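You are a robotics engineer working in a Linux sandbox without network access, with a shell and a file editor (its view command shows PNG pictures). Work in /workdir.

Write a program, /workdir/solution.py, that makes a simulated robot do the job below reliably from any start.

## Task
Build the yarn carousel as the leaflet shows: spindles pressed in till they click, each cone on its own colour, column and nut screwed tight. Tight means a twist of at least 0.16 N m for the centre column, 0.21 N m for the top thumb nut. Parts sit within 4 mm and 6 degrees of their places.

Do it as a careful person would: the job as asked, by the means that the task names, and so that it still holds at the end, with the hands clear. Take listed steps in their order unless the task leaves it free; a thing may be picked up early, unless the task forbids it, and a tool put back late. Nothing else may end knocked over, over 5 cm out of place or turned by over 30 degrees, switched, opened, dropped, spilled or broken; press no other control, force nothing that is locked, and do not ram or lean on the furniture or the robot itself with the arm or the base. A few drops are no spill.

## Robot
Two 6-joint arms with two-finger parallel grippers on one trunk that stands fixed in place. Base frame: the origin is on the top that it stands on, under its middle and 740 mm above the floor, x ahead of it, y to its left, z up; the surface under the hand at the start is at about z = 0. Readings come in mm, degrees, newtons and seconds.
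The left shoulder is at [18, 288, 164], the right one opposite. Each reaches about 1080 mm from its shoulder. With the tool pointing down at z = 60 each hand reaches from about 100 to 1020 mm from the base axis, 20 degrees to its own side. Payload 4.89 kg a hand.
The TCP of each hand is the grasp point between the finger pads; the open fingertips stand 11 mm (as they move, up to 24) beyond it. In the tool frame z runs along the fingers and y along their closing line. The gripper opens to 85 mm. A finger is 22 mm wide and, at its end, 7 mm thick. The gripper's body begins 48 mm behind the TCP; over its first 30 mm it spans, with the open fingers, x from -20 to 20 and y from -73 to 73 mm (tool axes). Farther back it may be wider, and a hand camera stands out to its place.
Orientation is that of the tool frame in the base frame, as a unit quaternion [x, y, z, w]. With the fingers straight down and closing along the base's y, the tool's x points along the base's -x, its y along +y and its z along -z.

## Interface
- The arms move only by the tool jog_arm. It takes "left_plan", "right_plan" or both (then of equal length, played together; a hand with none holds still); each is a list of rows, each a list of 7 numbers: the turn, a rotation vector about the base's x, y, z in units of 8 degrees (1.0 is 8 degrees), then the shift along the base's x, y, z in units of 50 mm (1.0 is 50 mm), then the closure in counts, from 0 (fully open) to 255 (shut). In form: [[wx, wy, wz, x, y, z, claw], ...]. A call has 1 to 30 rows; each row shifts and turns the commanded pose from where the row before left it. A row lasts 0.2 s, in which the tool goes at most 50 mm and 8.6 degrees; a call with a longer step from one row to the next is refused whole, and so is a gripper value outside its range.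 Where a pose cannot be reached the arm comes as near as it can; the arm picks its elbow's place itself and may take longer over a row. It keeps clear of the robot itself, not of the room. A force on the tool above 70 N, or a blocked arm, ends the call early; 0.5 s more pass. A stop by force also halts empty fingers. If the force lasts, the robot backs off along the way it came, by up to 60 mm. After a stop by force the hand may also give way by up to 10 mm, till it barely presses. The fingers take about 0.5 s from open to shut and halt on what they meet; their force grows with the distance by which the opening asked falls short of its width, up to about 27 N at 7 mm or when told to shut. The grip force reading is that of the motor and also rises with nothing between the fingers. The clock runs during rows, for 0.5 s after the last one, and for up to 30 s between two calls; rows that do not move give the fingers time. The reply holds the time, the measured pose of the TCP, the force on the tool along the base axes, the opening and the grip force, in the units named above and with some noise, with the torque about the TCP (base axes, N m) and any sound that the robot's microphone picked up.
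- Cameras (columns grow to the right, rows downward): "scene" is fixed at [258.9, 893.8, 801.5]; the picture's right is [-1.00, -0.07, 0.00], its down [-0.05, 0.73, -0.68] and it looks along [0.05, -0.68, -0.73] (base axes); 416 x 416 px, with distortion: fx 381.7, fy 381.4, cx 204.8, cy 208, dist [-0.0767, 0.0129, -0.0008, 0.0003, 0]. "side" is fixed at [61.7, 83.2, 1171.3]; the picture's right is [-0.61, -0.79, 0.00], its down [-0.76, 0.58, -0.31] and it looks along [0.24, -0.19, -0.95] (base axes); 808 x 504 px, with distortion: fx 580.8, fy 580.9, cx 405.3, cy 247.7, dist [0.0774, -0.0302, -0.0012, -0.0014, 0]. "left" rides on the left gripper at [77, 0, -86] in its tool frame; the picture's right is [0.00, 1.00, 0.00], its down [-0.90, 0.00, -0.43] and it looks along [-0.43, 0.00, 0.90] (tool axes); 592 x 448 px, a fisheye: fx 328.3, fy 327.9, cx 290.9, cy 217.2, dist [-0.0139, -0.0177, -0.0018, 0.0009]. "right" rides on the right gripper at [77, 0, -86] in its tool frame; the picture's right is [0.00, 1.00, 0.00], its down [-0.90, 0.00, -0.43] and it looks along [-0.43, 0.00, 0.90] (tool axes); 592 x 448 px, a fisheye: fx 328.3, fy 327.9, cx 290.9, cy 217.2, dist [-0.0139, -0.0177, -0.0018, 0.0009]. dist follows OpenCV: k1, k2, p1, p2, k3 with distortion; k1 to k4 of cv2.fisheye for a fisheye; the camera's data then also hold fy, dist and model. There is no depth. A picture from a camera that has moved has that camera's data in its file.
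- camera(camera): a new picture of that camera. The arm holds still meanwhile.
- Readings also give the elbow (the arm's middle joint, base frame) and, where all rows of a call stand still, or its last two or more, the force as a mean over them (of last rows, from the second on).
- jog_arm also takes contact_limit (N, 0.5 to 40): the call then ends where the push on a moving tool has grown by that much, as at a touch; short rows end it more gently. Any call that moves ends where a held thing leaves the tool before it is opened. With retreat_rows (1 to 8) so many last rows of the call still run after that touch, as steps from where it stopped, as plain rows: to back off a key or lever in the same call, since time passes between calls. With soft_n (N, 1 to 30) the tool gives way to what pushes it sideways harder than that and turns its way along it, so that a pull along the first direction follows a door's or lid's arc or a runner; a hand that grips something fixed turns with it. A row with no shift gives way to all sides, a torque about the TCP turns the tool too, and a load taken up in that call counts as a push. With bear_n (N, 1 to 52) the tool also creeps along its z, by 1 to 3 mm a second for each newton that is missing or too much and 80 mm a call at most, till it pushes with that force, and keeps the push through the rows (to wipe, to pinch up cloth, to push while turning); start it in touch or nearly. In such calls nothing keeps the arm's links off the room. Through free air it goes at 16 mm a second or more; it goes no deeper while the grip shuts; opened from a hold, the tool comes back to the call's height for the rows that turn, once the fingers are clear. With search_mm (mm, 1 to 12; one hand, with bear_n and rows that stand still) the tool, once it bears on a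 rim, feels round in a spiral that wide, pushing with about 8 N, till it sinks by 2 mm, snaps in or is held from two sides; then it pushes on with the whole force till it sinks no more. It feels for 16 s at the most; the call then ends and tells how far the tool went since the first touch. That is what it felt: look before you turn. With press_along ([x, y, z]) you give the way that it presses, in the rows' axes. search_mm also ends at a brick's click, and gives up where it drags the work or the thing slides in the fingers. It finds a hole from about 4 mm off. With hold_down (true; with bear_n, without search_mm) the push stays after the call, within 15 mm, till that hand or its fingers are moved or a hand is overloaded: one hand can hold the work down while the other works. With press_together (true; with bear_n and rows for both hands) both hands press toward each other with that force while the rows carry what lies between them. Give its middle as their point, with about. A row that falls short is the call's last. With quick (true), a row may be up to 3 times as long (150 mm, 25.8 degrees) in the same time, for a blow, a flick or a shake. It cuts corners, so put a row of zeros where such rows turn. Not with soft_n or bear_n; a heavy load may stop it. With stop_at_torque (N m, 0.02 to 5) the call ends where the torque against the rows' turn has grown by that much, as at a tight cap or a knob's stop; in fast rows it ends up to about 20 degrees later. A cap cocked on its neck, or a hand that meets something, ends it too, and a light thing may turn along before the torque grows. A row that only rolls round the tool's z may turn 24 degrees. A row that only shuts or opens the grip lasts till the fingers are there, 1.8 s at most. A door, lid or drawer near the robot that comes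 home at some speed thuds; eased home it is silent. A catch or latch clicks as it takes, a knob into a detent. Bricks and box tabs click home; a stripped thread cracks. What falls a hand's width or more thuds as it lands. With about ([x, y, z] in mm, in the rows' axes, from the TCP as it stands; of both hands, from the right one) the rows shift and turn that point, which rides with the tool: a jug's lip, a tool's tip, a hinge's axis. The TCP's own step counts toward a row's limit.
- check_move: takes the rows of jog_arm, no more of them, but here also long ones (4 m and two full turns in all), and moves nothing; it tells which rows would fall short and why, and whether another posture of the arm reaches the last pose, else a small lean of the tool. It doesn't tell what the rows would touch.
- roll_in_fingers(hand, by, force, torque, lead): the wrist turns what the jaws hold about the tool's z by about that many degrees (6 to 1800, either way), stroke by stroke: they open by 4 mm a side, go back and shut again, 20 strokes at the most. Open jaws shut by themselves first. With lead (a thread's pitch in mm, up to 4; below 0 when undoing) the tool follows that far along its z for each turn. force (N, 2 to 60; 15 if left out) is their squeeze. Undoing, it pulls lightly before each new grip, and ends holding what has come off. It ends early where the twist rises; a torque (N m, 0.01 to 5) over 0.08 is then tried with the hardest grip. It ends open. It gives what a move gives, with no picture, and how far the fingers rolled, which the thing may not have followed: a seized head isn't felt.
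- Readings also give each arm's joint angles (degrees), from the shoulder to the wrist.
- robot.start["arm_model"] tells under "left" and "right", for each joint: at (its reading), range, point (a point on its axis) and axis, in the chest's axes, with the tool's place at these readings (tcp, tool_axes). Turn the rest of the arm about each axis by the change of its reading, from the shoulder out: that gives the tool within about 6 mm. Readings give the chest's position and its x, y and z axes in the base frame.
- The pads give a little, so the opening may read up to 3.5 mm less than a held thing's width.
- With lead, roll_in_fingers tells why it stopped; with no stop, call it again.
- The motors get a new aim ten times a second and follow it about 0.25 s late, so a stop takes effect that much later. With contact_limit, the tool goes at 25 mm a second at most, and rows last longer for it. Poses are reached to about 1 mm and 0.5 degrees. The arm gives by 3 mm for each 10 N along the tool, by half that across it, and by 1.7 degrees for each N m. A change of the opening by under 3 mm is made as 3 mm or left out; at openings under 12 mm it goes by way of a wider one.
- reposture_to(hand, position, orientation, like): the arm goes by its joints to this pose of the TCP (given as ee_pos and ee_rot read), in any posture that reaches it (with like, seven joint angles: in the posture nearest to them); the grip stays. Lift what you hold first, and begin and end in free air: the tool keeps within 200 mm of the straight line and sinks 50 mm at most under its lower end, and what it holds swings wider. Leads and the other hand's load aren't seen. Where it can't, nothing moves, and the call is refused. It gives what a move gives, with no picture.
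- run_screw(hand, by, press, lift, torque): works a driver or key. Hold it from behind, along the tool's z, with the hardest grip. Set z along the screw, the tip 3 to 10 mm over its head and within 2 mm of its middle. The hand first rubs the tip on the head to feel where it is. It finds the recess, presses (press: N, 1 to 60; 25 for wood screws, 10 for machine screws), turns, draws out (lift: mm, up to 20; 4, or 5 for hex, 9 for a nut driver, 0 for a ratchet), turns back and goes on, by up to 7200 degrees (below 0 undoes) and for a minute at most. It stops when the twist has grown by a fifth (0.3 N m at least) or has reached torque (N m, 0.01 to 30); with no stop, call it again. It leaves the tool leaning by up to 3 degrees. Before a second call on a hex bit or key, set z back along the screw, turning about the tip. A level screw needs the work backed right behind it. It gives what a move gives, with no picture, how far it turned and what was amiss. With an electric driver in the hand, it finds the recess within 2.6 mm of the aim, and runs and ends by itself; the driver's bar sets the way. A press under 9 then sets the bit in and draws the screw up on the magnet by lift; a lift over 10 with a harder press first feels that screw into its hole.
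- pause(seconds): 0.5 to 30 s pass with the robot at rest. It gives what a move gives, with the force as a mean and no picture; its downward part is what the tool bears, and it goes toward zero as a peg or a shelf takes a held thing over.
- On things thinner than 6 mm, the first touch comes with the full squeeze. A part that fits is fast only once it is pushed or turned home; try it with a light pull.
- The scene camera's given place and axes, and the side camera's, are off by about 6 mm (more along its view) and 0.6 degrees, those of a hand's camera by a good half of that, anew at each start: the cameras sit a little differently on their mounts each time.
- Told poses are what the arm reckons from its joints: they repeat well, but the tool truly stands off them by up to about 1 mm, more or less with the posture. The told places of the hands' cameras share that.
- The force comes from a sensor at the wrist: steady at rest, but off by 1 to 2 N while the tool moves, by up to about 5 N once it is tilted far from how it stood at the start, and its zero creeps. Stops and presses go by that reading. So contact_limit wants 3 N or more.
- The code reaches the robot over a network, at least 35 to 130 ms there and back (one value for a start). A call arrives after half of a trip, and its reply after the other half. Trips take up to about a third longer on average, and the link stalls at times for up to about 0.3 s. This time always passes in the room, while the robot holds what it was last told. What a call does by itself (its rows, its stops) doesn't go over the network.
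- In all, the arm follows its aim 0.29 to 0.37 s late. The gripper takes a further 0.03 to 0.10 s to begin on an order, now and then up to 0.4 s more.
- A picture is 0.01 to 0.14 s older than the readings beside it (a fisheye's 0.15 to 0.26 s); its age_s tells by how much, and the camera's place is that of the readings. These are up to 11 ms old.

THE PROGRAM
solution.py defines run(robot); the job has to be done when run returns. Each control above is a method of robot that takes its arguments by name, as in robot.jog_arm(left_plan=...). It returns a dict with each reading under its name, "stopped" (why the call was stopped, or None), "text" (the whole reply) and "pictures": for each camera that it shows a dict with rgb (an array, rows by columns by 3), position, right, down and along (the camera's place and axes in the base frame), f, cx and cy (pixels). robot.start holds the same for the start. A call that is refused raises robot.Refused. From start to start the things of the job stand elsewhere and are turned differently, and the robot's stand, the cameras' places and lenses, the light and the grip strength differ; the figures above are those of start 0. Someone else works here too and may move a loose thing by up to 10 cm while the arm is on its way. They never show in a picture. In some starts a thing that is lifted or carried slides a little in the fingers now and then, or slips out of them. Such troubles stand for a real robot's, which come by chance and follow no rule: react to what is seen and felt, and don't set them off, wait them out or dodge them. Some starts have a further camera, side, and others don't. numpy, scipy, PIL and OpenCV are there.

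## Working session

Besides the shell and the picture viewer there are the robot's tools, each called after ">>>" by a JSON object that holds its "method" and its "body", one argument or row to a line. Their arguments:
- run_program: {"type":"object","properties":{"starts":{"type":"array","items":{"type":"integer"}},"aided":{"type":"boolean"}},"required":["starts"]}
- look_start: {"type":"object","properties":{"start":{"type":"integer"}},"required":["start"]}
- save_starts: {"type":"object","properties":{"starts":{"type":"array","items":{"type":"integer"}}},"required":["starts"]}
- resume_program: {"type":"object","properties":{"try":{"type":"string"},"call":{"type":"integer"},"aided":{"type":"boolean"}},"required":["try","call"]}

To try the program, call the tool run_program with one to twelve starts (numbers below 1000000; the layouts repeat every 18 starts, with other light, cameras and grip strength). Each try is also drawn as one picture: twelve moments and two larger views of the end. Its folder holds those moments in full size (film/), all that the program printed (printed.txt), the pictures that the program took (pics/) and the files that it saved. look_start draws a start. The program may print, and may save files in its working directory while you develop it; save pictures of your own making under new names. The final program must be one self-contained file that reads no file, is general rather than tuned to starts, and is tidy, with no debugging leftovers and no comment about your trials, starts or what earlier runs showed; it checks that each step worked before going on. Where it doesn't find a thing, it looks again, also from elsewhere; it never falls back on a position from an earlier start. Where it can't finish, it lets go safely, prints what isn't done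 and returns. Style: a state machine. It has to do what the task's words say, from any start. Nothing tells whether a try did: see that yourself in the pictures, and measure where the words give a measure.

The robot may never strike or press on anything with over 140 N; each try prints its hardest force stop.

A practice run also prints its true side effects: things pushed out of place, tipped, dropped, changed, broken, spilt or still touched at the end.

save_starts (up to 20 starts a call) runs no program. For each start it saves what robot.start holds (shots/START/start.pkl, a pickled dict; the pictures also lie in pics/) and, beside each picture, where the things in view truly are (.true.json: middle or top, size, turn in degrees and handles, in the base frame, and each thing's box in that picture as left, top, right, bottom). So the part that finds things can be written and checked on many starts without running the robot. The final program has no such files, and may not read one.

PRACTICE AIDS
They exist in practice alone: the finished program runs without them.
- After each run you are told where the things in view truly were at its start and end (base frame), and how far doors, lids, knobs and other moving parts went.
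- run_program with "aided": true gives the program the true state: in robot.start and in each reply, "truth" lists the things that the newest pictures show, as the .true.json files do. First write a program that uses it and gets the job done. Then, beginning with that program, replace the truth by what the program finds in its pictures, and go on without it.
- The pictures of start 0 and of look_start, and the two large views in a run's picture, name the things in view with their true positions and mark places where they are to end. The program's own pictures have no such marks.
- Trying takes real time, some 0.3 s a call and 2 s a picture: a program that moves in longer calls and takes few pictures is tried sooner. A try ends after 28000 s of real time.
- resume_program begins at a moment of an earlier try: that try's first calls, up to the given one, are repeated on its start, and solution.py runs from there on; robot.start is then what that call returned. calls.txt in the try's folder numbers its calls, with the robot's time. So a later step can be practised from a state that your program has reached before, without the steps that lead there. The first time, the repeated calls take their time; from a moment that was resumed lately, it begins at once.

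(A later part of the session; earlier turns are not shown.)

```bash
cd /workdir && wc -l src/*.py solution.py && cat src/p0.py src/p1.py
```

```text
    75 src/p0.py
   284 src/p1.py
   359 src/p2.py
   145 src/p3.py
   250 src/p4.py
   743 src/p5.py
    33 src/s_drop.py
    45 src/t_collect.py
    53 src/tail_dev.py
  1909 solution.py
  3896 total
"""Builds the yarn carousel with two arms, guided by the cameras on their hands.

Lengths are in mm and angles in degrees, in the base frame. A pose of a hand is the vector
(x, y, z, yaw, pitch): at pitch 0 the fingers point down, and a negative pitch leans the hand
so that its camera comes to lie on top.
"""
import itertools
import re
from collections import Counter
from contextlib import suppress
from dataclasses import dataclass, field, replace

import cv2
import numpy as np
from scipy import ndimage
from scipy.spatial.transform import Rotation

UP = np.array([0.0, 0.0, 1.0])


class Setback(Exception):
    """A step did not work out; the state machine looks again and retries."""


def wrap(angle):
    return (angle + 180.0) % 360.0 - 180.0


def unit(v):
    return v / np.maximum(np.linalg.norm(v, axis=-1, keepdims=True), 1e-9)


def toward(angle):
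    """Level unit vectors of the given bearings."""
    a = np.radians(angle)
    return np.stack([np.cos(a), np.sin(a), np.zeros_like(a)], -1)


def bearing(v):
    return np.degrees(np.arctan2(v[..., 1], v[..., 0]))


def apart(a, b):
    """Level distance of two places."""
    return float(np.hypot(a[0] - b[0], a[1] - b[1]))


def pose_at(place, yaw, pitch=0.0):
    return np.array([place[0], place[1], place[2], yaw, pitch], float)


def shifted(pose, by):
    return pose + np.array([by[0], by[1], by[2], 0.0, 0.0])


def axes_of(poses):
    """The tool's axes at the given poses, as the columns of rotation matrices."""
    ahead, pitch = toward(poses[..., 3]), np.radians(poses[..., 4:5])
    x = -np.cos(pitch) * ahead - np.sin(pitch) * UP
    z = np.sin(pitch) * ahead - np.cos(pitch) * UP
    return np.stack([x, toward(poses[..., 3] + 90.0), z], -1)


def backed_off(pose, distance):
    return shifted(pose, -distance * axes_of(pose)[:, 2])


def grid_points(xs, ys, step, z=0.0):
    x, y = np.meshgrid(np.arange(xs[0], xs[1] + 1e-6, step), np.arange(ys[0], ys[1] + 1e-6, step))
    return np.c_[x.ravel(), y.ravel(), np.full(x.size, z)]


def between(a, b, count):
    return a + np.linspace(0.0, 1.0, count)[:, None] * (b - a)


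# ---------------------------------------------------------------------------------------------
# Room to move: the hand and the arm as balls, the things about them as posts and a wedge
# ---------------------------------------------------------------------------------------------

FULL_OPENING = 85.0
UPPER_ARM, FOREARM, WRIST_LINK, WRIST_TO_TCP = 425.0, 392.0, 100.0, 242.0
SHOULDER_SIDE, FOREARM_SIDE, WRIST_SIDE = 138.0, 7.0, 134.0
TRUNK_POSTS = [(0, 0, 54, 55), (65, 0, 34, 104), (20, 0, 34, 104), (-40, 0, 60, 700)]
LEAFLET_HALF_WIDTH, LEAFLET_LENGTH, LEAFLET_SLOPE = 214.0, 306.0, 60.0


def fingertip(opening):
    """How far the fingertips stand beyond the TCP."""
    return float(np.interp(opening, [0, 35, 55, 70, 85], [24.0, 23.2, 19.9, 16.2, 11.2]))


def hand_balls(opening):
    """The hand as balls (x, y, z, radius) in the tool frame."""
    tip, half = fingertip(opening), opening / 2
    balls = [(0, 0, -110, 40), (0, 0, -150, 42), (0, 0, -195, 45), (0, 0, -68, 21),
             (85, 0, -100, 22), (55, 0, -115, 16), (-40, 0, -100, 22)]
    for side in (-1, 1):
        for x in (-7, 0, 7):
            balls += [(x, side * (half + out), tip - back, radius)
                      for back, out, radius in ((4, 3.5, 4.2), (12, 4.5, 5.2), (21, 5.5, 6), (31, 7, 8))]
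        balls += [(0, side * (half + 13), tip - 47, 15), (0, side * (32 + 0.6 * half), -50, 19),
                  (0, side * (44 + 0.3 * half), -72, 20), (0, side * 22, -68, 21)]
    return np.array(balls, float)


def string_of_balls(a, b, radius, count):
    centres = a[..., None, :] + np.linspace(0, 1, count)[:, None] * (b - a)[..., None, :]
    return np.concatenate([centres, np.full(centres.shape[:-1] + (1,), float(radius))], -1)


def placed_balls(balls, poses):
    centres = poses[:, None, :3] + np.einsum('nij,mj->nmi', axes_of(poses), balls[:, :3])
    return np.concatenate([centres, np.broadcast_to(balls[:, 3:], centres.shape[:2] + (1,))], -1)


def gap_to_posts(balls, posts):
    """Per pose, the least gap between balls and upright posts (x, y, radius, top)."""
    if not len(posts):
        return np.full(len(balls), np.inf)
    side = np.hypot(balls[..., None, 0] - posts[:, 0], balls[..., None, 1] - posts[:, 1]) - posts[:, 2]
    above = balls[..., None, 2] - posts[:, 3]
    gap = np.where((side > 0) & (above > 0), np.hypot(side, above), np.maximum(side, above))
    return (gap - balls[..., 3:]).min((1, 2))


def gap_between(balls, others):
    centres = np.linalg.norm(balls[:, :, None, :3] - others[:, None, :, :3], axis=-1)
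    return (centres - balls[:, :, None, 3] - others[:, None, :, 3]).min((1, 2))


@dataclass
class Easel:
    """The leaflet on its stand: the middle of its lower edge and the bearing that it leans to."""
    front: np.ndarray
    yaw: float

    def gap(self, balls):
        """Per pose, the least gap to the easel and to the wall behind it."""
        slope = np.radians(LEAFLET_SLOPE)
        offset = balls[..., :3] - self.front
        deep, side = offset @ toward(self.yaw), np.abs(offset @ toward(self.yaw + 90.0)) - LEAFLET_HALF_WIDTH
        face = np.maximum(np.maximum(offset[..., 2] * np.cos(slope) - deep * np.sin(slope), -deep),
                          offset[..., 2] - LEAFLET_LENGTH * np.sin(slope))
        gap = np.where((side > 0) & (face > 0), np.hypot(side, face), np.maximum(side, face))
        return (np.minimum(gap, 235.0 - deep) - balls[..., 3]).min(1)


@dataclass
class Obstacles:
    """What an arm keeps clear of; strays are the loose parts, as wide as they may have been shifted."""
    posts: np.ndarray
    strays: np.ndarray
    easel: Easel
    other_arm: np.ndarray


# ---------------------------------------------------------------------------------------------
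# An arm: its posture, its routes and its moves
# ---------------------------------------------------------------------------------------------

class Arm:
    def __init__(self, robot, side):
        self.robot, self.side = robot, side
        self.outward = 1.0 if side == 'left' else -1.0
        self.base = np.add(robot.start['chest position'], robot.start['arm_model'][side]['point'][0])
        self.reply = robot.start
        self.asked_opening = self.opening
        self.mount, self.tint = np.zeros(6), None
        self.sounds = ''
        self.adopt_pose()

    @property
    def place(self):
        return np.array(self.reply[self.side + '_ee_pos'], float)

    @property
    def axes(self):
        return Rotation.from_quat(self.reply[self.side + '_ee_rot']).as_matrix()

    @property
    def opening(self):
        return float(self.reply[self.side + '_opening'])

    @property
    def clicked(self):
        """Whether the last thing heard of a push fit is its click."""
        return self.sounds.rfind('snap') > self.sounds.rfind('pop')

    @property
    def pose(self):
        """The commanded pose."""
        axes = self.aim_axes
        yaw = bearing(axes[:, 1]) - 90.0
        return pose_at(self.aim, yaw, np.degrees(np.arctan2(axes[:, 2] @ toward(yaw), -axes[2, 2])))

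    def adopt_pose(self):
        self.aim, self.aim_axes = self.place, self.axes

    def posture(self, poses):
        """Heading, wrist roll, reachability and the links as balls, for each pose."""
        axes = axes_of(poses)
        wrist = poses[:, :3] - WRIST_TO_TCP * axes[:, :, 2]
        reach = np.hypot(*(wrist - self.base)[:, :2].T)
        heading = bearing(wrist - self.base) + self.outward * np.degrees(
            np.arcsin(np.minimum(WRIST_SIDE / reach, 1.0)))
        ahead, inward = toward(heading), toward(heading - self.outward * 90.0)
        link = unit(np.cross(axes[:, :, 2], toward(heading + 90.0)))
        roll = np.degrees(np.arctan2(-(link * axes[:, :, 1]).sum(1), -(link * axes[:, :, 0]).sum(1)))
        knuckle = wrist - WRIST_LINK * link
        out, up = ((knuckle - self.base) * ahead).sum(1), knuckle[:, 2] - self.base[2]
        span = np.hypot(out, up)
        rise = np.arctan2(up, out) + np.arccos(np.clip(
            (span ** 2 + UPPER_ARM ** 2 - FOREARM ** 2) / (2 * span * UPPER_ARM), -1, 1))
        elbow = self.base + UPPER_ARM * (np.cos(rise)[:, None] * ahead + np.sin(rise)[:, None] * UP)
        hinge = knuckle - (WRIST_SIDE - FOREARM_SIDE) * inward
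        shoulder = self.base + SHOULDER_SIDE * inward
        reachable = (reach > WRIST_SIDE + 30) & (span > 130) & (span < 800) & (np.abs(roll) < 168)
        near = np.concatenate([string_of_balls(shoulder - 60 * inward, shoulder + 15 * inward, 64, 3),
                               string_of_balls(shoulder, elbow + SHOULDER_SIDE * inward, 56, 7)], 1)
        far = np.concatenate([string_of_balls(elbow + FOREARM_SIDE * inward, hinge, 50, 7),
                              string_of_balls(hinge, knuckle, 48, 3), string_of_balls(knuckle, wrist, 50, 3)], 1)
        return heading, roll, reachable, near, far

    def heading_to(self, place):
        """The yaw at which the wrist is not rolled, over a place."""
        return self.posture(pose_at(place, 0.0)[None])[0][0]

    def station(self, radius, angle, height, pitch=0.0):
        """A pose given from the arm's base; the angle counts away from the other arm."""
        place = self.base * [1, 1, 0] + radius * toward(self.outward * angle) + height * UP
        return pose_at(place, self.outward * angle, pitch)

    def balls(self, pose, hand):
        """The whole arm at a pose, as an obstacle to the other one."""
        near, far = self.posture(pose[None])[3:]
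        return np.concatenate([near, far, placed_balls(np.vstack([hand[:7], hand[7::3]]), pose[None])], 1)

    def gaps(self, poses, balls, obstacles):
        """Per pose, the least gap that the hand, its load and the arm keep to everything else."""
        _, _, reachable, near, far = self.posture(poses)
        hand = placed_balls(balls, poses)
        moving = np.concatenate([hand, far], 1)
        gaps = [gap_to_posts(moving, obstacles.posts), gap_between(hand, near),
                gap_between(np.concatenate([moving, near], 1), obstacles.other_arm) - 10.0,
                (moving[..., 2] - moving[..., 3])[:, moving[0, :, 3] > 12].min(1)]
        if obstacles.easel is not None:
            gaps.append(obstacles.easel.gap(moving) - 5.0)
        return np.where(reachable, np.min(gaps, 0), -100.0)

    def swing(self, a, b, bulge=0.0, count=12):
        """A path from pose a to pose b that goes round the arm's base and spares the wrist's stops."""
        ends = np.array([a, b])
        wrist = ends[:, :3] - WRIST_TO_TCP * axes_of(ends)[:, :, 2] - self.base
        heading = self.posture(ends)[0]
        polar = np.c_[np.hypot(wrist[:, 0], wrist[:, 1]), bearing(wrist), ends[:, 2],
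                      heading + wrap(ends[:, 3] - heading), ends[:, 4]]
        path = between(*polar, count)
        radius = path[:, 0] + bulge * np.sin(np.linspace(0, np.pi, count))
        path[:, :2] = (self.base + radius[:, None] * toward(path[:, 1]) + WRIST_TO_TCP * axes_of(path)[:, :, 2])[:, :2]
        return path

    def routes(self, a, b, balls, obstacles):
        """Clear ways from pose a to pose b, the lowest first; each is a list of legs."""
        def raised(pose, height):
            lean = np.radians(np.clip(pose[4], -30.0, 30.0))
            return shifted(pose, max(height - pose[2], 0.0) * (UP - np.tan(lean) * toward(pose[3])))

        at_ends = self.gaps(np.array([a, b]), balls, obstacles)
        lowest = min(a[2], b[2])
        for height in lowest + np.array([0, 25, 50, 80, 110, 150, 200, 260, 330]):
            for bulge in (0.0, -70.0, 70.0):
                top_a, top_b = raised(a, height), raised(b, height)
                legs = [between(a, top_a, 5), self.swing(top_a, top_b, bulge), between(top_b, b, 5)]
                dense = self.swing(top_a, top_b, bulge, 34)
                way = np.r_[0, np.cumsum(np.linalg.norm(np.diff(dense[:, :3], axis=0), axis=1))]
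                wanted = np.minimum(np.minimum(at_ends[0] - 4 + 0.2 * way, at_ends[1] - 4 + 0.2 * way[::-1]), 22.0)
                if (gap_to_posts(placed_balls(balls, dense), obstacles.strays).min() >= 8.0
                        and (self.gaps(dense, balls, obstacles) >= wanted).all()
                        and self.gaps(legs[0], balls, obstacles).min() >= min(at_ends[0] - 2, 6.0)
                        and self.gaps(legs[2], balls, obstacles).min() >= min(at_ends[1] - 2, 6.0)):
                    yield legs
                    break

    def rows_through(self, poses, opening):
        places = np.vstack([self.aim, poses[:, :3]])
        turns = Rotation.from_matrix(np.concatenate([self.aim_axes[None], axes_of(poses)]))
        claw = float(np.clip(round(255 * (1 - opening / FULL_OPENING)), 0, 255))
        return np.c_[(turns[1:] * turns[:-1].inv()).as_rotvec(degrees=True) / 8.0,
                     np.diff(places, axis=0) / 50.0, np.full(len(poses), claw)].tolist()

    def short_rows(self, poses):
        """Asks the robot which of these poses, counted from 1, the arm would not get to."""
        try:
            reply = self.robot.check_move(**{self.side + '_plan': self.rows_through(poses, self.asked_opening)})
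        except self.robot.Refused:
            return [1]
        verdict = str(reply.get(self.side + ' hand would fall short', ''))
        return [int(row) for row in re.findall(r'\d+', verdict)[:1]]

    def follow(self, legs, step=42.0, rest=0, **options):
        """Moves along legs of poses, easing in and out of each; tells whether nothing stopped it."""
        poses = []
        for leg in legs:
            change = np.abs(np.diff(leg, axis=0))
            effort = np.maximum(np.linalg.norm(change[:, :3], axis=1) / step, np.hypot(*change[:, 3:].T) / 7.5)
            done = np.r_[0, np.cumsum(effort)]
            if done[-1] > 1e-3:
                count = int(np.ceil(done[-1])) + (2 if done[-1] > 1 else 0)
                pace = np.minimum(np.minimum(np.arange(1, count + 1), np.arange(count, 0, -1)) / 3.0, 1.0)
                marks = np.cumsum(pace) / pace.sum() * done[-1]
                poses += list(np.stack([np.interp(marks, done, column) for column in leg.T], 1))
        poses += [legs[-1][-1]] * max(rest, not poses)
        for chunk in np.array_split(np.array(poses), -(-len(poses) // 30)):
            self.reply = self.robot.jog_arm(
                **{self.side + '_plan': self.rows_through(chunk, self.asked_opening)}, **options)
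            self.sounds += str(self.reply.get('heard', ''))
            self.aim, self.aim_axes = chunk[-1, :3].copy(), axes_of(chunk[-1])
            if self.reply['stopped'] or 'out of reach' in self.reply['text']:
                self.adopt_pose()
                return False
        if 'bear_n' in options or np.linalg.norm(self.aim - self.place) > 2.5:
            self.adopt_pose()
        return True

    def line(self, goal, **options):
        start = self.pose
        start[3] = goal[3] + wrap(start[3] - goal[3])
        return self.follow([np.array([start, goal])], **options)

    def set_opening(self, opening, rest=3):
        self.asked_opening = opening
        return self.line(self.pose, rest=rest)

    def settle(self, goal, tip):
        """Comes down to the goal, and takes out what friction leaves of the way for a point of the tool frame."""
        self.line(shifted(goal, 2 * UP), step=20.0, rest=1)
        for _ in range(2):
            miss = (goal[:3] + axes_of(goal) @ tip - self.place - self.axes @ tip) * [1, 1, 0]
            self.line(shifted(self.pose, miss * (np.linalg.norm(miss) > 0.3) - UP), rest=1)

    def lower(self, distance, step, push):
        """Goes straight down till the push grows by so many newtons; tells whether it did."""
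        return distance > 0.2 and not self.line(shifted(self.pose, -distance * UP), step=step, contact_limit=push)

    def route_to(self, goal, balls, obstacles, beyond=()):
        """The lowest clear route that the robot agrees to, along with the poses beyond it; or None."""
        for legs in itertools.islice(self.routes(self.pose, goal, balls, obstacles), 4):
            short = self.short_rows(np.vstack([legs[0][-1], legs[1][1:], goal, *beyond]))
            if not short:
                return legs
            if min(short) > len(legs[1]):
                break
        return None

    def look(self):
        data = self.robot.camera(camera=self.side)['pictures'][self.side]
        return Picture(data, self.mount, self.place, self.axes, self.opening, self.tint)
```

```bash
cd /workdir && cat src/p4.py
```

```text
# ---------------------------------------------------------------------------------------------
# What is known of the table
# ---------------------------------------------------------------------------------------------

@dataclass(frozen=True)
class Kind:
    """How a part is held and where it goes; heights are those of its underside, but for pinch.

    width: the opening at which the fingers hold it
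    pinch: the height on the part down to which the fingers come
    bite: how far above that the middle of the grip lies
    entry, seat: where it meets its peg or socket, and where it comes to rest
    twist: the torque that it is screwed down with, in N m
    """
    shape: Shape
    width: float
    pinch: float
    bite: float
    entry: float
    seat: float
    twist: float = 0.0

    def fits(self, opening):
        return abs(opening - self.width) < 0.15 * self.width + 2.0


KINDS = {
    'ring': Kind(RING, 53.7, 2.0, 3.5, 54.0, 12.0),
    'turntable': Kind(TURNTABLE, 41.5, 18.5, 9.0, 54.0, 20.0),
    'spindle': Kind(SPINDLE, 11.9, 58.0, 12.0, 36.0, 24.5),
    'cone': Kind(CONE, 33.3, 28.0, 12.0, 111.5, 36.0),
    'column': Kind(COLUMN, 27.5, 64.0, 12.0, 68.0, 55.0, 0.3),
    'guide': Kind(GUIDE, 38.5, 10.5, 3.5, 183.0, 140.0),
    'pad': Kind(PAD, 41.0, 2.5, 8.0, 183.0, 156.0),
    'nut': Kind(NUT, 31.3, 3.0, 9.0, 183.0, 172.0, 0.32),
}
FOOT_SURFACES = ('dark', 'white')
RACK_TOP, RACK_PITCH, SPINDLE_IN_RACK = 27.0, 42.0, 12.0
TABLE = ((-20.0, 730.0), (-780.0, 780.0))


@dataclass(eq=False)
class Part:
    name: str
    kind: Kind
    surfaces: tuple
    socket: int = None
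    solid: Solid = None
    home: bool = False
    fastened: bool = False

    @property
    def shape(self):
        return self.kind.shape


def leaflet_parts():
    """The parts in the order of the leaflet."""
    return ([Part('thrust ring', KINDS['ring'], ('white',)), Part('turntable', KINDS['turntable'], ('wood',) + COLOURS)]
            + [Part(f'spindle on {colour}', KINDS['spindle'], ('wood',), i) for i, colour in enumerate(COLOURS)]
            + [Part(f'{colour} cone', KINDS['cone'], (colour,), i) for i, colour in enumerate(COLOURS)]
            + [Part('centre column', KINDS['column'], ('wood',)), Part('yarn guide', KINDS['guide'], ('wood',)),
               Part('felt pad', KINDS['pad'], ('pink',)), Part('thumb nut', KINDS['nut'], ('wood',))])


class Table:
    def __init__(self, arms):
        self.parts = leaflet_parts()
        self.turntable = self.parts[1]
        self.foot = self.rack = self.easel = None
        self.fixed_posts = TRUNK_POSTS + [(*arm.base[:2], *size) for arm in arms for size in ((76, 100), (62, 235))]
        self.pictures = []

    def solids(self, without=None):
        return [part.solid for part in self.parts if part.solid is not None and part is not without]

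    def posts(self, without=None):
        posts = self.fixed_posts + [post for solid in self.solids(without) for post in solid.posts()]
        if self.foot is not None:
            posts += self.foot.posts()
        if self.rack is not None:
            posts += [(*self.rack.point([0, 0, z])[:2], 27.0, RACK_TOP) for z in np.linspace(12, 248, 11)]
        return np.array(posts, float)

    def strays(self):
        posts = [post for part in self.parts if part.solid is not None and not part.home for post in part.solid.posts()]
        return np.reshape(posts, (-1, 4)) + [0.0, 0.0, 100.0, 0.0]

    def blockers(self, part, place):
        """The things about a place that may hide some of a part."""
        solids = self.solids(part) + [solid for solid in (self.foot, self.rack) if solid is not None]
        return [solid for solid in solids if apart(solid.middle, place) < 200]

    def seat_of(self, part):
        """Where the middle of a part's underside belongs."""
        place = self.foot.origin if part.socket is None else self.turntable.solid.point(SOCKETS[part.socket])
        return np.array([place[0], place[1], part.kind.seat])

    def move_carousel(self, origin, axes=None):
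        """Takes the foot to be at a new place, with all that is built on it."""
        self.foot.origin = origin * [1, 1, 0]
        for part in self.parts:
            if part.home:
                part.solid = Solid(part.shape, self.seat_of(part), part.solid.axes)
                if part is self.turntable and axes is not None:
                    part.solid.axes = axes

    def is_taken(self, solid, part=None):
        """Whether something else is known to be where this solid would be."""
        if self.easel is not None and self.easel.gap(np.r_[solid.middle, 0.0][None, None])[0] < 5.0:
            return True
        radius = min(solid.shape.drums[0][1], 20.0)
        posts = self.posts(part)
        over = np.hypot(*(posts[:, :2] - solid.middle[:2]).T) < posts[:, 2] + 0.5 * radius
        return bool((over & (posts[:, 3] > (solid.lowest + 5.0 if solid.plumb else solid.middle[2] + 2.0))).any())

    def measure(self, last, surfaces, picture, span, blockers, ground=('mat',)):
        """A thing as a picture shows it, up to span from its last place and standing as it did; or None."""
        found = seek(last.shape, surfaces, [picture], waist_grid(last.shape, last.middle, span), last.axis[None],
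                     0.35, ground=ground, blockers=blockers)
        guesses = [(last.copy(), 5.0)] + [(guess, 1.6 * last.shape.band) for _, guess in found[:3]]
        best, best_share = None, 0.55
        for guess, reach in guesses:
            find_spin(guess, [picture], bearing(last.axes[:, 0]))
            share = fit_edges(guess, [picture], reach=reach, blockers=blockers)
            filled = outline_scores(guess.shape, surfaces, guess.middle[None], guess.axis[None], [picture], ground, blockers)
            if share > best_share + (0.05 if best else 0.0) and filled[0] > 0.3:
                best, best_share = guess, share
        return best

    def recheck_carousel(self, picture, span=14.0, blockers=()):
        """Measures the foot, or the turntable once it is on, in a picture; tells whether that worked."""
        last, surfaces = (self.turntable.solid, self.turntable.surfaces) if self.turntable.home else (self.foot, FOOT_SURFACES)
        found = self.measure(last, surfaces, picture, span, [*blockers, *self.solids(self.turntable)])
        if found is not None:
            self.move_carousel(found.origin, found.axes)
        return found is not None

    def recheck(self, part, picture, span):
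        """Measures a loose part in a picture; tells whether that worked."""
        blockers = self.blockers(part, part.solid.origin)
        found = self.measure(part.solid, part.surfaces, picture, span, blockers, ('mat',) if span > 30 else None)
        if found is None or span > 30 and self.is_taken(found, part):
            return False
        part.solid = found
        return True

    def take_stock(self, pictures):
        """Finds the foot, the rack and all loose parts that stand upright in pictures of the whole table."""
        self.pictures = pictures
        self.easel = self.easel or find_easel(pictures)
        loose = [part for part in self.parts if not part.home]
        for part in loose:
            part.solid = None
        self.rack = None
        if not self.parts[0].home:
            self.foot = None
            feet = seek(FOOT, FOOT_SURFACES, pictures, grid_points(*TABLE, 6.0, FOOT.waist), least=0.7)
            self.foot = feet[0][1] if feet else None
            if self.foot is not None:
                fit_edges(self.foot, pictures)
        racks = seek(RACK, ('wood',), pictures, grid_points(*TABLE, 8.0, 13.0), toward(np.arange(0.0, 180.0, 3.0)))
        self.rack = Solid(RACK, racks[0][1].origin - 8.0 * UP, racks[0][1].axes) if racks else None
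        sightings = []
        for part in loose:
            if part.shape is not SPINDLE:
                places = grid_points(*TABLE, 0.9 * part.shape.band, part.shape.waist)
                found = [item for item in seek(part.shape, part.surfaces, pictures, places) if not self.is_taken(item[1])]
                sightings += [(score, part, solid) for score, solid in found[:4]]
        for score, part, solid in sorted(sightings, key=lambda sighting: -sighting[0]):
            if part.solid is None and not self.is_taken(solid):
                find_spin(solid, pictures)
                if score + fit_edges(solid, pictures, reach=3.0) > 0.9:
                    part.solid = solid
        if self.rack is not None:
            line = self.rack.point([[0, 0, z] for z in np.arange(0.0, 262.0, 2.0)])
            places = (line[:, None] + np.arange(-10.0, 10.1, 2.0)[:, None] * np.cross(UP, self.rack.axis)).reshape(-1, 3)
            places[:, 2] = SPINDLE_IN_RACK + SPINDLE.waist
            found = []
            for _, solid in seek(SPINDLE, ('wood',), pictures, places, least=0.7, ground=None):
                if all(apart(solid.origin, other.origin) > 0.75 * RACK_PITCH for other in found):
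                    found.append(solid)
            spindles = [part for part in loose if part.shape is SPINDLE]
            found = sorted(found[:len(spindles)], key=lambda solid: -solid.origin[1])
            for part, solid in zip(spindles[::-1], found[::-1]):
                fit_edges(solid, pictures, reach=2.0, blockers=[self.rack])
                part.solid = solid

    def bare(self, places, margin):
        """Those of the places on the mat that no known thing stands on."""
        posts = self.posts()
        for x, y, radius, _ in posts:
            places = places[np.hypot(places[:, 0] - x, places[:, 1] - y) > radius + margin]
        return places[self.easel.gap(np.c_[places, np.zeros(len(places))][:, None]) > margin]

    def leads(self, part):
        """Places at which the pictures of the whole table may show a fallen part, the likeliest first."""
        shape = part.shape
        grounds = self.bare(grid_points(*TABLE, 0.9 * shape.band), 3.0)
        found = sorted(seek_fallen(shape, part.surfaces, self.pictures, grounds, shape.rests), key=lambda item: -item[0])
        middles = np.reshape([solid.middle for _, solid in found], (-1, 3))
        return [middles[i] * [1, 1, 0] for i in peaks(np.array([score for score, _ in found]), middles, 0.4, 80.0)[:3]]

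    def best_fit(self, part, pictures, guesses, blockers):
        """The guess that fits the pictures best once it is shifted and turned to, as (merit, solid)."""
        fits = [(0.0, None)]
        for guess in guesses:
            find_spin(guess, pictures)
            share = fit_edges(guess, pictures, TUMBLING, 5.0, blockers)
            filled = outline_scores(guess.shape, part.surfaces, guess.middle[None], guess.axis[None], pictures, None, blockers)
            fits.append((share + filled[0], guess))
        return max(fits, key=lambda fit: fit[0])

    def study(self, part, pictures, centre):
        """A fallen part as pictures from several sides show it about a place, however it lies; or None."""
        shape, blockers = part.shape, self.blockers(part, centre)
        about = grid_points(centre[0] + [-130.0, 130.0], centre[1] + [-130.0, 130.0], 0.9 * shape.band)
        raised = about[np.hypot(*(about - self.foot.origin)[:, :2].T) < 88.0] + (36.0 if self.turntable.home else 12.0) * UP
        if self.rack is not None:
            local = (about + self.rack.origin[2] * UP - self.rack.origin) @ self.rack.axes
            on_rack = (np.hypot(*local[:, :2].T) < 22.0) & (np.abs(local[:, 2] - RACK.waist) < RACK.waist)
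            raised = np.vstack([raised, about[on_rack] + (RACK_TOP - 3.0) * UP])

        def guesses(*searches):
            found = [item for grounds, slopes, ground in searches for item in seek_fallen(
                shape, part.surfaces, pictures, grounds, slopes, ground=ground, blockers=blockers)]
            solids = [solid for _, solid in sorted(found, key=lambda item: -item[0]) if not self.is_taken(solid)][:8]
            return solids + [solid.flipped() for solid in solids if not solid.upright and solid.axis[2] > -0.95]

        likely = guesses((self.bare(about, -4.0), shape.rests, ('mat',)), (raised, shape.rests, None))
        likely += [Solid(shape, self.seat_of(part) + rise * UP) for rise in (0.0, 5.0)]
        merit, best = self.best_fit(part, pictures, likely, blockers)
        self.dbg = f'{merit:.2f}'
        if merit < 1.5:
            leaning = self.best_fit(part, pictures, guesses((self.bare(about, -14.0), shape.leans, None)), blockers)
            self.dbg += f' lean {leaning[0]:.2f}'
            merit, best = max((merit, best), leaning, key=lambda fit: fit[0])
        if merit > 1.1 and best.plumb and abs(best.origin[2]) < 3.5:
            best = Solid(shape, best.origin * [1, 1, 0], spun(bearing(best.axes[:, 0])))
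            fit_edges(best, pictures, blockers=blockers)
        return best if merit > 1.1 else None

    def is_seated(self, part, picture):
        """Whether a picture shows a part where it belongs."""
        self.recheck_carousel(picture)
        guess = part.solid.copy()
        share = fit_edges(guess, [picture], np.diag([0.5, 0.5, 3.0, 0.01, 0.01, 0.0]), blockers=self.blockers(part, guess.origin))
        return share > 0.55 and np.linalg.norm(guess.origin - part.solid.origin) < 3.0
```

```bash
cd /workdir && sed -n 1,380p src/p5.py
```

```text
# ---------------------------------------------------------------------------------------------
# Grips
# ---------------------------------------------------------------------------------------------

FINGER_HALF_WIDTH = 11.0
LEAST_GAP = -4.0
LEAN_LIMITS = (-63.0, 50.0)

# What comes next for a held part, by how it sits in the fingers, and the cost of taking it so.
MOUNT, STAND_UP, HAND_OVER, LAY_DOWN = 'mount', 'stand up', 'hand over', 'lay down'
HANDLING_COSTS = {MOUNT: 0.0, STAND_UP: 25.0, HAND_OVER: 30.0, LAY_DOWN: 250.0, None: np.inf}


def grip_pose(part, yaw, pitch, along=0.0):
    """The pose at which the middle of the pads' contact lies on the part's axis; so far along a fallen one."""
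    kind, solid = part.kind, part.solid
    if solid.upright:
        contact, depth = solid.point([0, 0, kind.pinch + kind.bite]), kind.bite
    else:
        contact = solid.point([0, 0, along])
        depth = float(np.clip(contact[2] - solid.lowest - 1.5, 3.0, 12.0))
    lean, side = np.radians(max(abs(pitch), 0.01)), 1.0 if pitch < 0 else -1.0
    inset = (min(depth / np.tan(lean), 2 * FINGER_HALF_WIDTH * np.cos(lean)) - depth * np.tan(lean)) / 2
    corner = contact - depth * UP + side * inset * toward(yaw)
    axes = axes_of(pose_at(corner, yaw, pitch))
    return pose_at(corner + axes @ [side * FINGER_HALF_WIDTH, 0.0, -fingertip(kind.width)], yaw, pitch)


def possible_grips(part):
    solid = part.solid
    if solid.upright:
        ways = (np.arange(0.0, 360.0, 15.0), (0.0, -15.0, -30.0, -45.0))
    else:
        yaws = bearing(solid.axis) + np.arange(0.0, 360.0, 15.0 if solid.axis[2] < -0.95 else 180.0)
        ways = (yaws, np.arange(-60.0, 46.0, 7.5), np.arange(18.0, max(solid.shape.drums[0][2] - 5.0, 19.0), 9.0))
    return np.array([grip_pose(part, *way) for way in itertools.product(*ways)])


def look_pose(part, grip):
    """The pose on the way to a grip at which the fingertips are still well above the part."""
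    lean = np.radians(grip[4])
    return backed_off(grip, (part.solid.top + 25.0 - grip[2]) / np.cos(lean) + fingertip(part.kind.width))


def approach_opening(part):
    return min(part.kind.width + 22.0, FULL_OPENING)


def in_tool(solid, place, axes):
    return Solid(solid.shape, (solid.origin - place) @ axes, axes.T @ solid.axes)


def in_room(held, place, axes):
    return Solid(held.shape, place + axes @ held.origin, axes @ held.axes)


def pinched(solid, place, axes):
    """A solid in the tool frame, once the pads have drawn it midway between them."""
    held = in_tool(solid, place, axes)
    squaring = Rotation.align_vectors([held.axis * [1, 0, 1]], [held.axis])[0].as_matrix()
    return Solid(held.shape, held.origin * [1, 0, 1], squaring @ held.axes)


def hold_height(held):
    """How far along a held part's axis the fingertips lie."""
    return float((20.0 * UP - held.origin) @ held.axis)


def righting_pitch(held):
    """The pitch at which a held part stands upright."""
    return float(np.degrees(np.arctan2(-held.axis[0], -held.axis[2])))


def resting_pitch(held):
    """The pitch at which a held part can be set down on the mat, and whether it then stands."""
    for turn in (-90.0, 90.0) if held.shape is SPINDLE else (0.0, -90.0, 90.0):
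        pitch = wrap(righting_pitch(held) + turn)
        if LEAN_LIMITS[0] < pitch < LEAN_LIMITS[1]:
            return pitch, turn == 0.0
    return None, False


def handling(kind, held):
    righting, (resting, stands) = righting_pitch(held), resting_pitch(held)
    if abs(righting) <= (2.5 if kind.twist else 48.0 if held.shape is SPINDLE and hold_height(held) > 45.0 else 10.0):
        return MOUNT
    if held.shape.height > 60.0 and 72.0 < righting < 112.0 and hold_height(held) < kind.pinch - 8.0:
        return HAND_OVER
    return STAND_UP if stands else None if resting is None else LAY_DOWN


def awkwardness(kind, held):
    """The cost of holding a part so."""
    plan = handling(kind, held)
    if plan in (STAND_UP, LAY_DOWN):
        pitch = resting_pitch(held)[0]
        return HANDLING_COSTS[plan] + 0.02 * pitch ** 2 + max(pitch - 10.0, 0.0)
    return HANDLING_COSTS[plan] + (0.3 * abs(hold_height(held) - 30.0) if plan is HAND_OVER else 0.0)


def putting_pose(held, place, yaw, pitch):
    """The pose at which the held part rests on the place."""
    pose = pose_at(np.zeros(3), yaw, pitch)
    solid = in_room(held, pose[:3], axes_of(pose))
    return shifted(pose, np.subtract(place, solid.origin if solid.upright else [*solid.middle[:2], solid.lowest]))


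def refitted(kind, held, picture, may_tilt):
    """How a part sits in the fingers by a picture; a slide or a tilt counts only where it shows plainly."""
    place, axes = picture.tcp, picture.tool_axes
    pads = place + axes[:, 2] * (fingertip(kind.width) - 0.5 * kind.bite)

    def fit(last, slide, tilt, loose):
        turn = Rotation.from_rotvec(np.radians(tilt) * axes[:, 1]).as_matrix()
        guess = Solid(last.shape, pads + turn @ (last.origin - slide * UP - pads), turn @ last.axes)
        tip = np.r_[np.cross(axes[:, 1], guess.origin - pads), axes[:, 1]]
        freedom = np.array([np.r_[0.25 * axes[:, 0], 0, 0, 0], np.r_[0.4 * axes[:, 1], 0, 0, 0], np.r_[0.2 * UP, 0, 0, 0],
                            0.03 * loose * tip, np.r_[0, 0, 0, 0.1 * guess.axis]]).T
        return fit_edges(guess, [picture], freedom, reach=3.0 + 2.0 * loose), guess

    last = in_room(held, place, axes)
    share, best = fit(last, 0.0, 0.0, False)
    slides = [(slide, 0.0, False) for slide in np.arange(1.5, 16.0, 1.5)]
    tilts = [(0.0, tilt, True) for tilt in np.arange(-30.0, 31.0, 6.0)]
    for changes in [slides] + [tilts] * may_tilt:
        if share < 0.75:
            other_share, other = max((fit(last, *change) for change in changes), key=lambda found: found[0])
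            if other_share > max(share + 0.18, 0.68):
                share, best, last = other_share, other, other
    return in_tool(best, place, axes) if share > 0.4 else held


# ---------------------------------------------------------------------------------------------
# The job, as a state machine: each state is a method that returns the next one
# ---------------------------------------------------------------------------------------------

SURVEY_STATIONS = ((300, 25), (470, 5), (480, -28), (330, -45), (300, -80))
SURVEY_HEIGHT, PARKING = 390.0, (380, 15, 400.0)
HOVER = 25.0
PROBES = np.vstack([np.zeros(3), 1.8 * toward(60.0 * np.arange(6)), 3.1 * toward(30.0 + 60.0 * np.arange(6))])

# How often a state may be entered for one part; every loop of the machine passes through one of these.
MOST_VISITS = {'rise': 3, 'survey': 3, 'search': 8, 'approach': 16, 'carry': 16, 'recover': 14}


class Job:
    def __init__(self, robot):
        self.robot = robot
        self.failures = (Setback, robot.Refused)
        self.arms = [Arm(robot, 'left'), Arm(robot, 'right')]
        self.table = Table(self.arms)
        self.part = self.held = self.grip = None
        self.first_pictures, self.leads = [], []
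        self.yaw, self.surveys = 0.0, 0
        self.visits = Counter()

    def run(self):
        state = self.rise
        while state is not None:
            self.visits[state.__name__] += 1
            if self.visits[state.__name__] > MOST_VISITS.get(state.__name__, np.inf):
                state = self.give_up
            try:
                state = self.enter(state)
            except self.failures as setback:
                print(f'{self.part.name if self.part else "getting ready"}: {setback}')
                state = self.recover

    def enter(self, state):
        return state()

    # ----- helpers -----

    @property
    def setbacks(self):
        return self.visits['recover']

    def other(self, arm):
        return self.arms[arm is self.arms[0]]

    def obstacles(self, arm, without=None, parked=True):
        other = self.other(arm)
        return Obstacles(self.table.posts(without), self.table.strays(), self.table.easel,
                         other.balls(other.station(*PARKING) if parked else other.pose, self.load_balls(other)))

    def load_balls(self, arm):
        """The hand with what it holds."""
        hand = hand_balls(max(arm.opening, arm.asked_opening))
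        return hand if self.held is None or arm is not self.arm else np.vstack([hand, self.held.balls()])

    def go(self, arm, goal, rest=3):
        """Takes an arm to a pose in free air; tells whether there was a way."""
        balls, obstacles = self.load_balls(arm), self.obstacles(arm, parked=False)
        legs = arm.route_to(goal, balls, obstacles) if arm.gaps(goal[None], balls, obstacles)[0] > 8.0 else None
        if legs is not None and not arm.follow(legs, rest=rest):
            raise Setback('the arm was stopped on its way')
        return legs is not None

    def park(self, arm):
        goal = arm.station(*PARKING)
        if np.linalg.norm(arm.place - goal[:3]) > 20.0 and not self.go(arm, goal, rest=0):
            arm.line(shifted(arm.pose, 60.0 * UP))
            if not self.go(arm, goal, rest=0):
                raise Setback(f'no way to park the {arm.side} arm')

    def take_over(self, arm):
        self.park(self.other(arm))
        self.arm = arm

    def gripping(self):
        return self.arm.opening > max(self.arm.asked_opening + 1.1, 4.0)

    def holding(self):
        return self.held is not None and self.gripping() and self.part.kind.fits(self.arm.opening)

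    def move(self, goal, **options):
        """A short straight move that has to go through."""
        if not self.arm.line(goal, **options):
            raise Setback('the hand was stopped')

    def check_hold(self):
        if not self.holding():
            raise Setback('it has left the fingers')

    def recheck_held(self, picture):
        may_tilt = self.setbacks > 0 or abs(righting_pitch(self.held)) > 20.0
        self.held = refitted(self.part.kind, self.held, picture, may_tilt)

    def held_solid(self):
        return in_room(self.held, self.arm.place, self.arm.axes)

    def underside(self):
        return self.held_solid().origin[2]

    def on_its_peg(self):
        part = self.part
        return apart(self.held_solid().origin, self.table.seat_of(part)) < 5.0 and self.underside() < part.kind.entry - 2.0

    def finishing(self):
        """The state that takes the part home, once it is on its peg or in its socket."""
        return self.screw if self.part.kind.twist else self.press if self.part.shape is SPINDLE else self.slide_home

    def survey_pictures(self):
        pictures = []
        for arm in self.arms:
            self.take_over(arm)
            arm.asked_opening = FULL_OPENING
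            for radius, angle in SURVEY_STATIONS:
                shift = 11.0 * (self.surveys % 3)
                if self.go(arm, arm.station(radius - shift, angle + shift, SURVEY_HEIGHT - 2 * shift, -25.0)):
                    pictures.append((arm, arm.look()))
            tints = [picture.tint for owner, picture in pictures if owner is arm]
            arm.tint = np.median(tints, 0) if tints else arm.tint
        self.surveys += 1
        return pictures

    def views_of(self, place):
        """Pictures of a place, from above and from the sides that an arm can get to."""
        pictures = []
        for arm in sorted(self.arms, key=lambda arm: abs(apart(place, arm.base) - 400.0) + 80.0 * (arm is not self.arm)):
            self.take_over(arm)
            arm.asked_opening = FULL_OPENING
            for turn, pitch in ((-100, 15), (0, -25), (0, 20), (100, 15), (155, 10)):
                sight = pose_at(place, arm.heading_to(place) + turn + 9.0 * (self.setbacks % 3 - 1), pitch)
                if any(self.go(arm, backed_off(sight, distance)) for distance in (175.0, 240.0, 310.0)):
                    pictures.append(arm.look())
            if len(pictures) >= 3:
                break
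        return pictures

    # ----- getting to know the table -----

    def rise(self):
        for arm in self.arms:
            arm.line(pose_at([*arm.place[:2], PARKING[2]], arm.pose[3]))
        self.park(self.arms[0])
        return self.first_survey

    def first_survey(self):
        self.first_pictures = self.survey_pictures()
        self.table.take_stock([picture for _, picture in self.first_pictures])
        if self.table.foot is None or self.table.easel is None:
            raise Setback('the foot or the leaflet is not seen')
        return self.calibrate

    def calibrate(self):
        """Corrects each camera's place on its hand by views of the foot from several sides."""
        for arm in self.arms[::-1]:
            self.take_over(arm)
            if not any(self.calibrate_camera(arm) for _ in range(3)):
                print(f'the {arm.side} camera keeps its told place')
        for arm, picture in self.first_pictures:
            picture.remount(arm.mount)
        foot = self.table.foot
        self.table.take_stock([picture for _, picture in self.first_pictures])
        self.table.foot = foot
        return self.choose

    def calibrate_camera(self, arm):
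        foot, pictures = self.table.foot, []
        heading = arm.heading_to(foot.origin)
        for turn, height, pitch in ((0, 150, -20), (0, 250, 0), (-85, 145, 0), (85, 145, 0)):
            last = foot.origin
            if any(self.go(arm, pose_at(last + (height + more) * UP, heading + turn, pitch)) for more in (0, 40, 80)):
                pictures.append(arm.look())
                found = seek(FOOT, FOOT_SURFACES, pictures[-1:], waist_grid(FOOT, foot.middle, 130.0))
                if found and apart(found[0][1].origin, last) > 20.0:
                    foot.origin = found[0][1].origin
                    return False
        mount, guess = arm.mount.copy(), foot.copy()
        fit_edges(guess, pictures, reach=16.0, mount=mount)
        if len(pictures) < 3 or fit_edges(guess, pictures, mount=mount) < 0.75:
            return False
        arm.mount, foot.origin = mount, guess.origin
        return True

    def survey(self):
        """Looks over the whole table anew, for a part that is not where it was thought to be."""
        table, foot = self.table, self.table.foot
        table.take_stock([picture for _, picture in self.survey_pictures()])
        table.foot = table.foot or foot
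        if table.parts[0].home and not any(table.recheck_carousel(picture, 120.0) for picture in self.views_of(foot.origin)[:2]):
            raise Setback('the carousel is not seen')
        if self.part.solid is None:
            self.leads = table.leads(self.part) + [table.foot.origin]
            return self.search
        return self.choose

    def search(self):
        """Looks closely, from several sides, at the places where a fallen part may lie."""
        part, table = self.part, self.table
        while self.leads and part.solid is None:
            place = self.leads.pop(0)
            found = table.study(part, self.views_of(place), place)
            if found is not None and apart(found.middle, place) > 45.0:
                found = table.study(part, self.views_of(found.middle * [1, 1, 0]), found.middle)
            part.solid = found
        self.leads = []
        if part.solid is None:
            raise Setback('it is not seen')
        if part.solid.plumb and np.linalg.norm(part.solid.origin - table.seat_of(part)) < 3.0:
            part.home = part.fastened or part.shape not in (SPINDLE, COLUMN, NUT)
        return self.choose

    # ----- taking a part -----

    def choose(self):
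        part = next((part for part in self.table.parts if not part.home), None)
        if part is not self.part:
            self.part, self.visits = part, Counter()
        if part is None:
            return self.withdraw
        return self.approach if part.solid is not None else self.search if self.leads else self.survey

    def grip_choices(self):
        """Grips with room for the hand, as (arm, pose, opening), the best first."""
        part, choices = self.part, []
        grips = possible_grips(part)
        looks = np.array([look_pose(part, grip) for grip in grips])
        awkward = np.array([awkwardness(part.kind, in_tool(part.solid, grip[:3], axes_of(grip))) for grip in grips])
        for arm, (opening, narrow) in itertools.product(self.arms, ((approach_opening(part), 0.0), (part.kind.width + 10.0, 40.0))):
            balls, obstacles = np.vstack([hand_balls(opening), hand_balls(part.kind.width)[7:]]), self.obstacles(arm, part)
            gaps = np.min([arm.gaps(poses, balls, obstacles) for poses in (grips, (grips + looks) / 2, looks)], 0)
            costs = (awkward + narrow + 1.6 * np.abs(grips[:, 4]) + 0.06 * np.abs(arm.posture(grips)[1])
                     + 3.0 * np.maximum(18.0 - gaps, 0.0) + 60.0 * np.maximum(3.0 - gaps, 0.0)
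                     + 0.03 * apart(part.solid.origin, arm.base) + 4.0 * (arm is not self.arm))
            choices += [(costs[i], arm, grips[i], opening) for i in np.flatnonzero((gaps >= LEAST_GAP) & np.isfinite(costs))]
        return [choice[1:] for choice in sorted(choices, key=lambda choice: choice[0])]

    def approach(self):
        """Brings a hand over the part, on a grip that the arm can make."""
        part, refusals = self.part, []
        for arm, self.grip, opening in self.grip_choices():
            if refusals.count((arm, self.grip[4])) < 4:
                self.take_over(arm)
                if part is self.table.turntable and not refusals:
                    self.look_at_foot()
```

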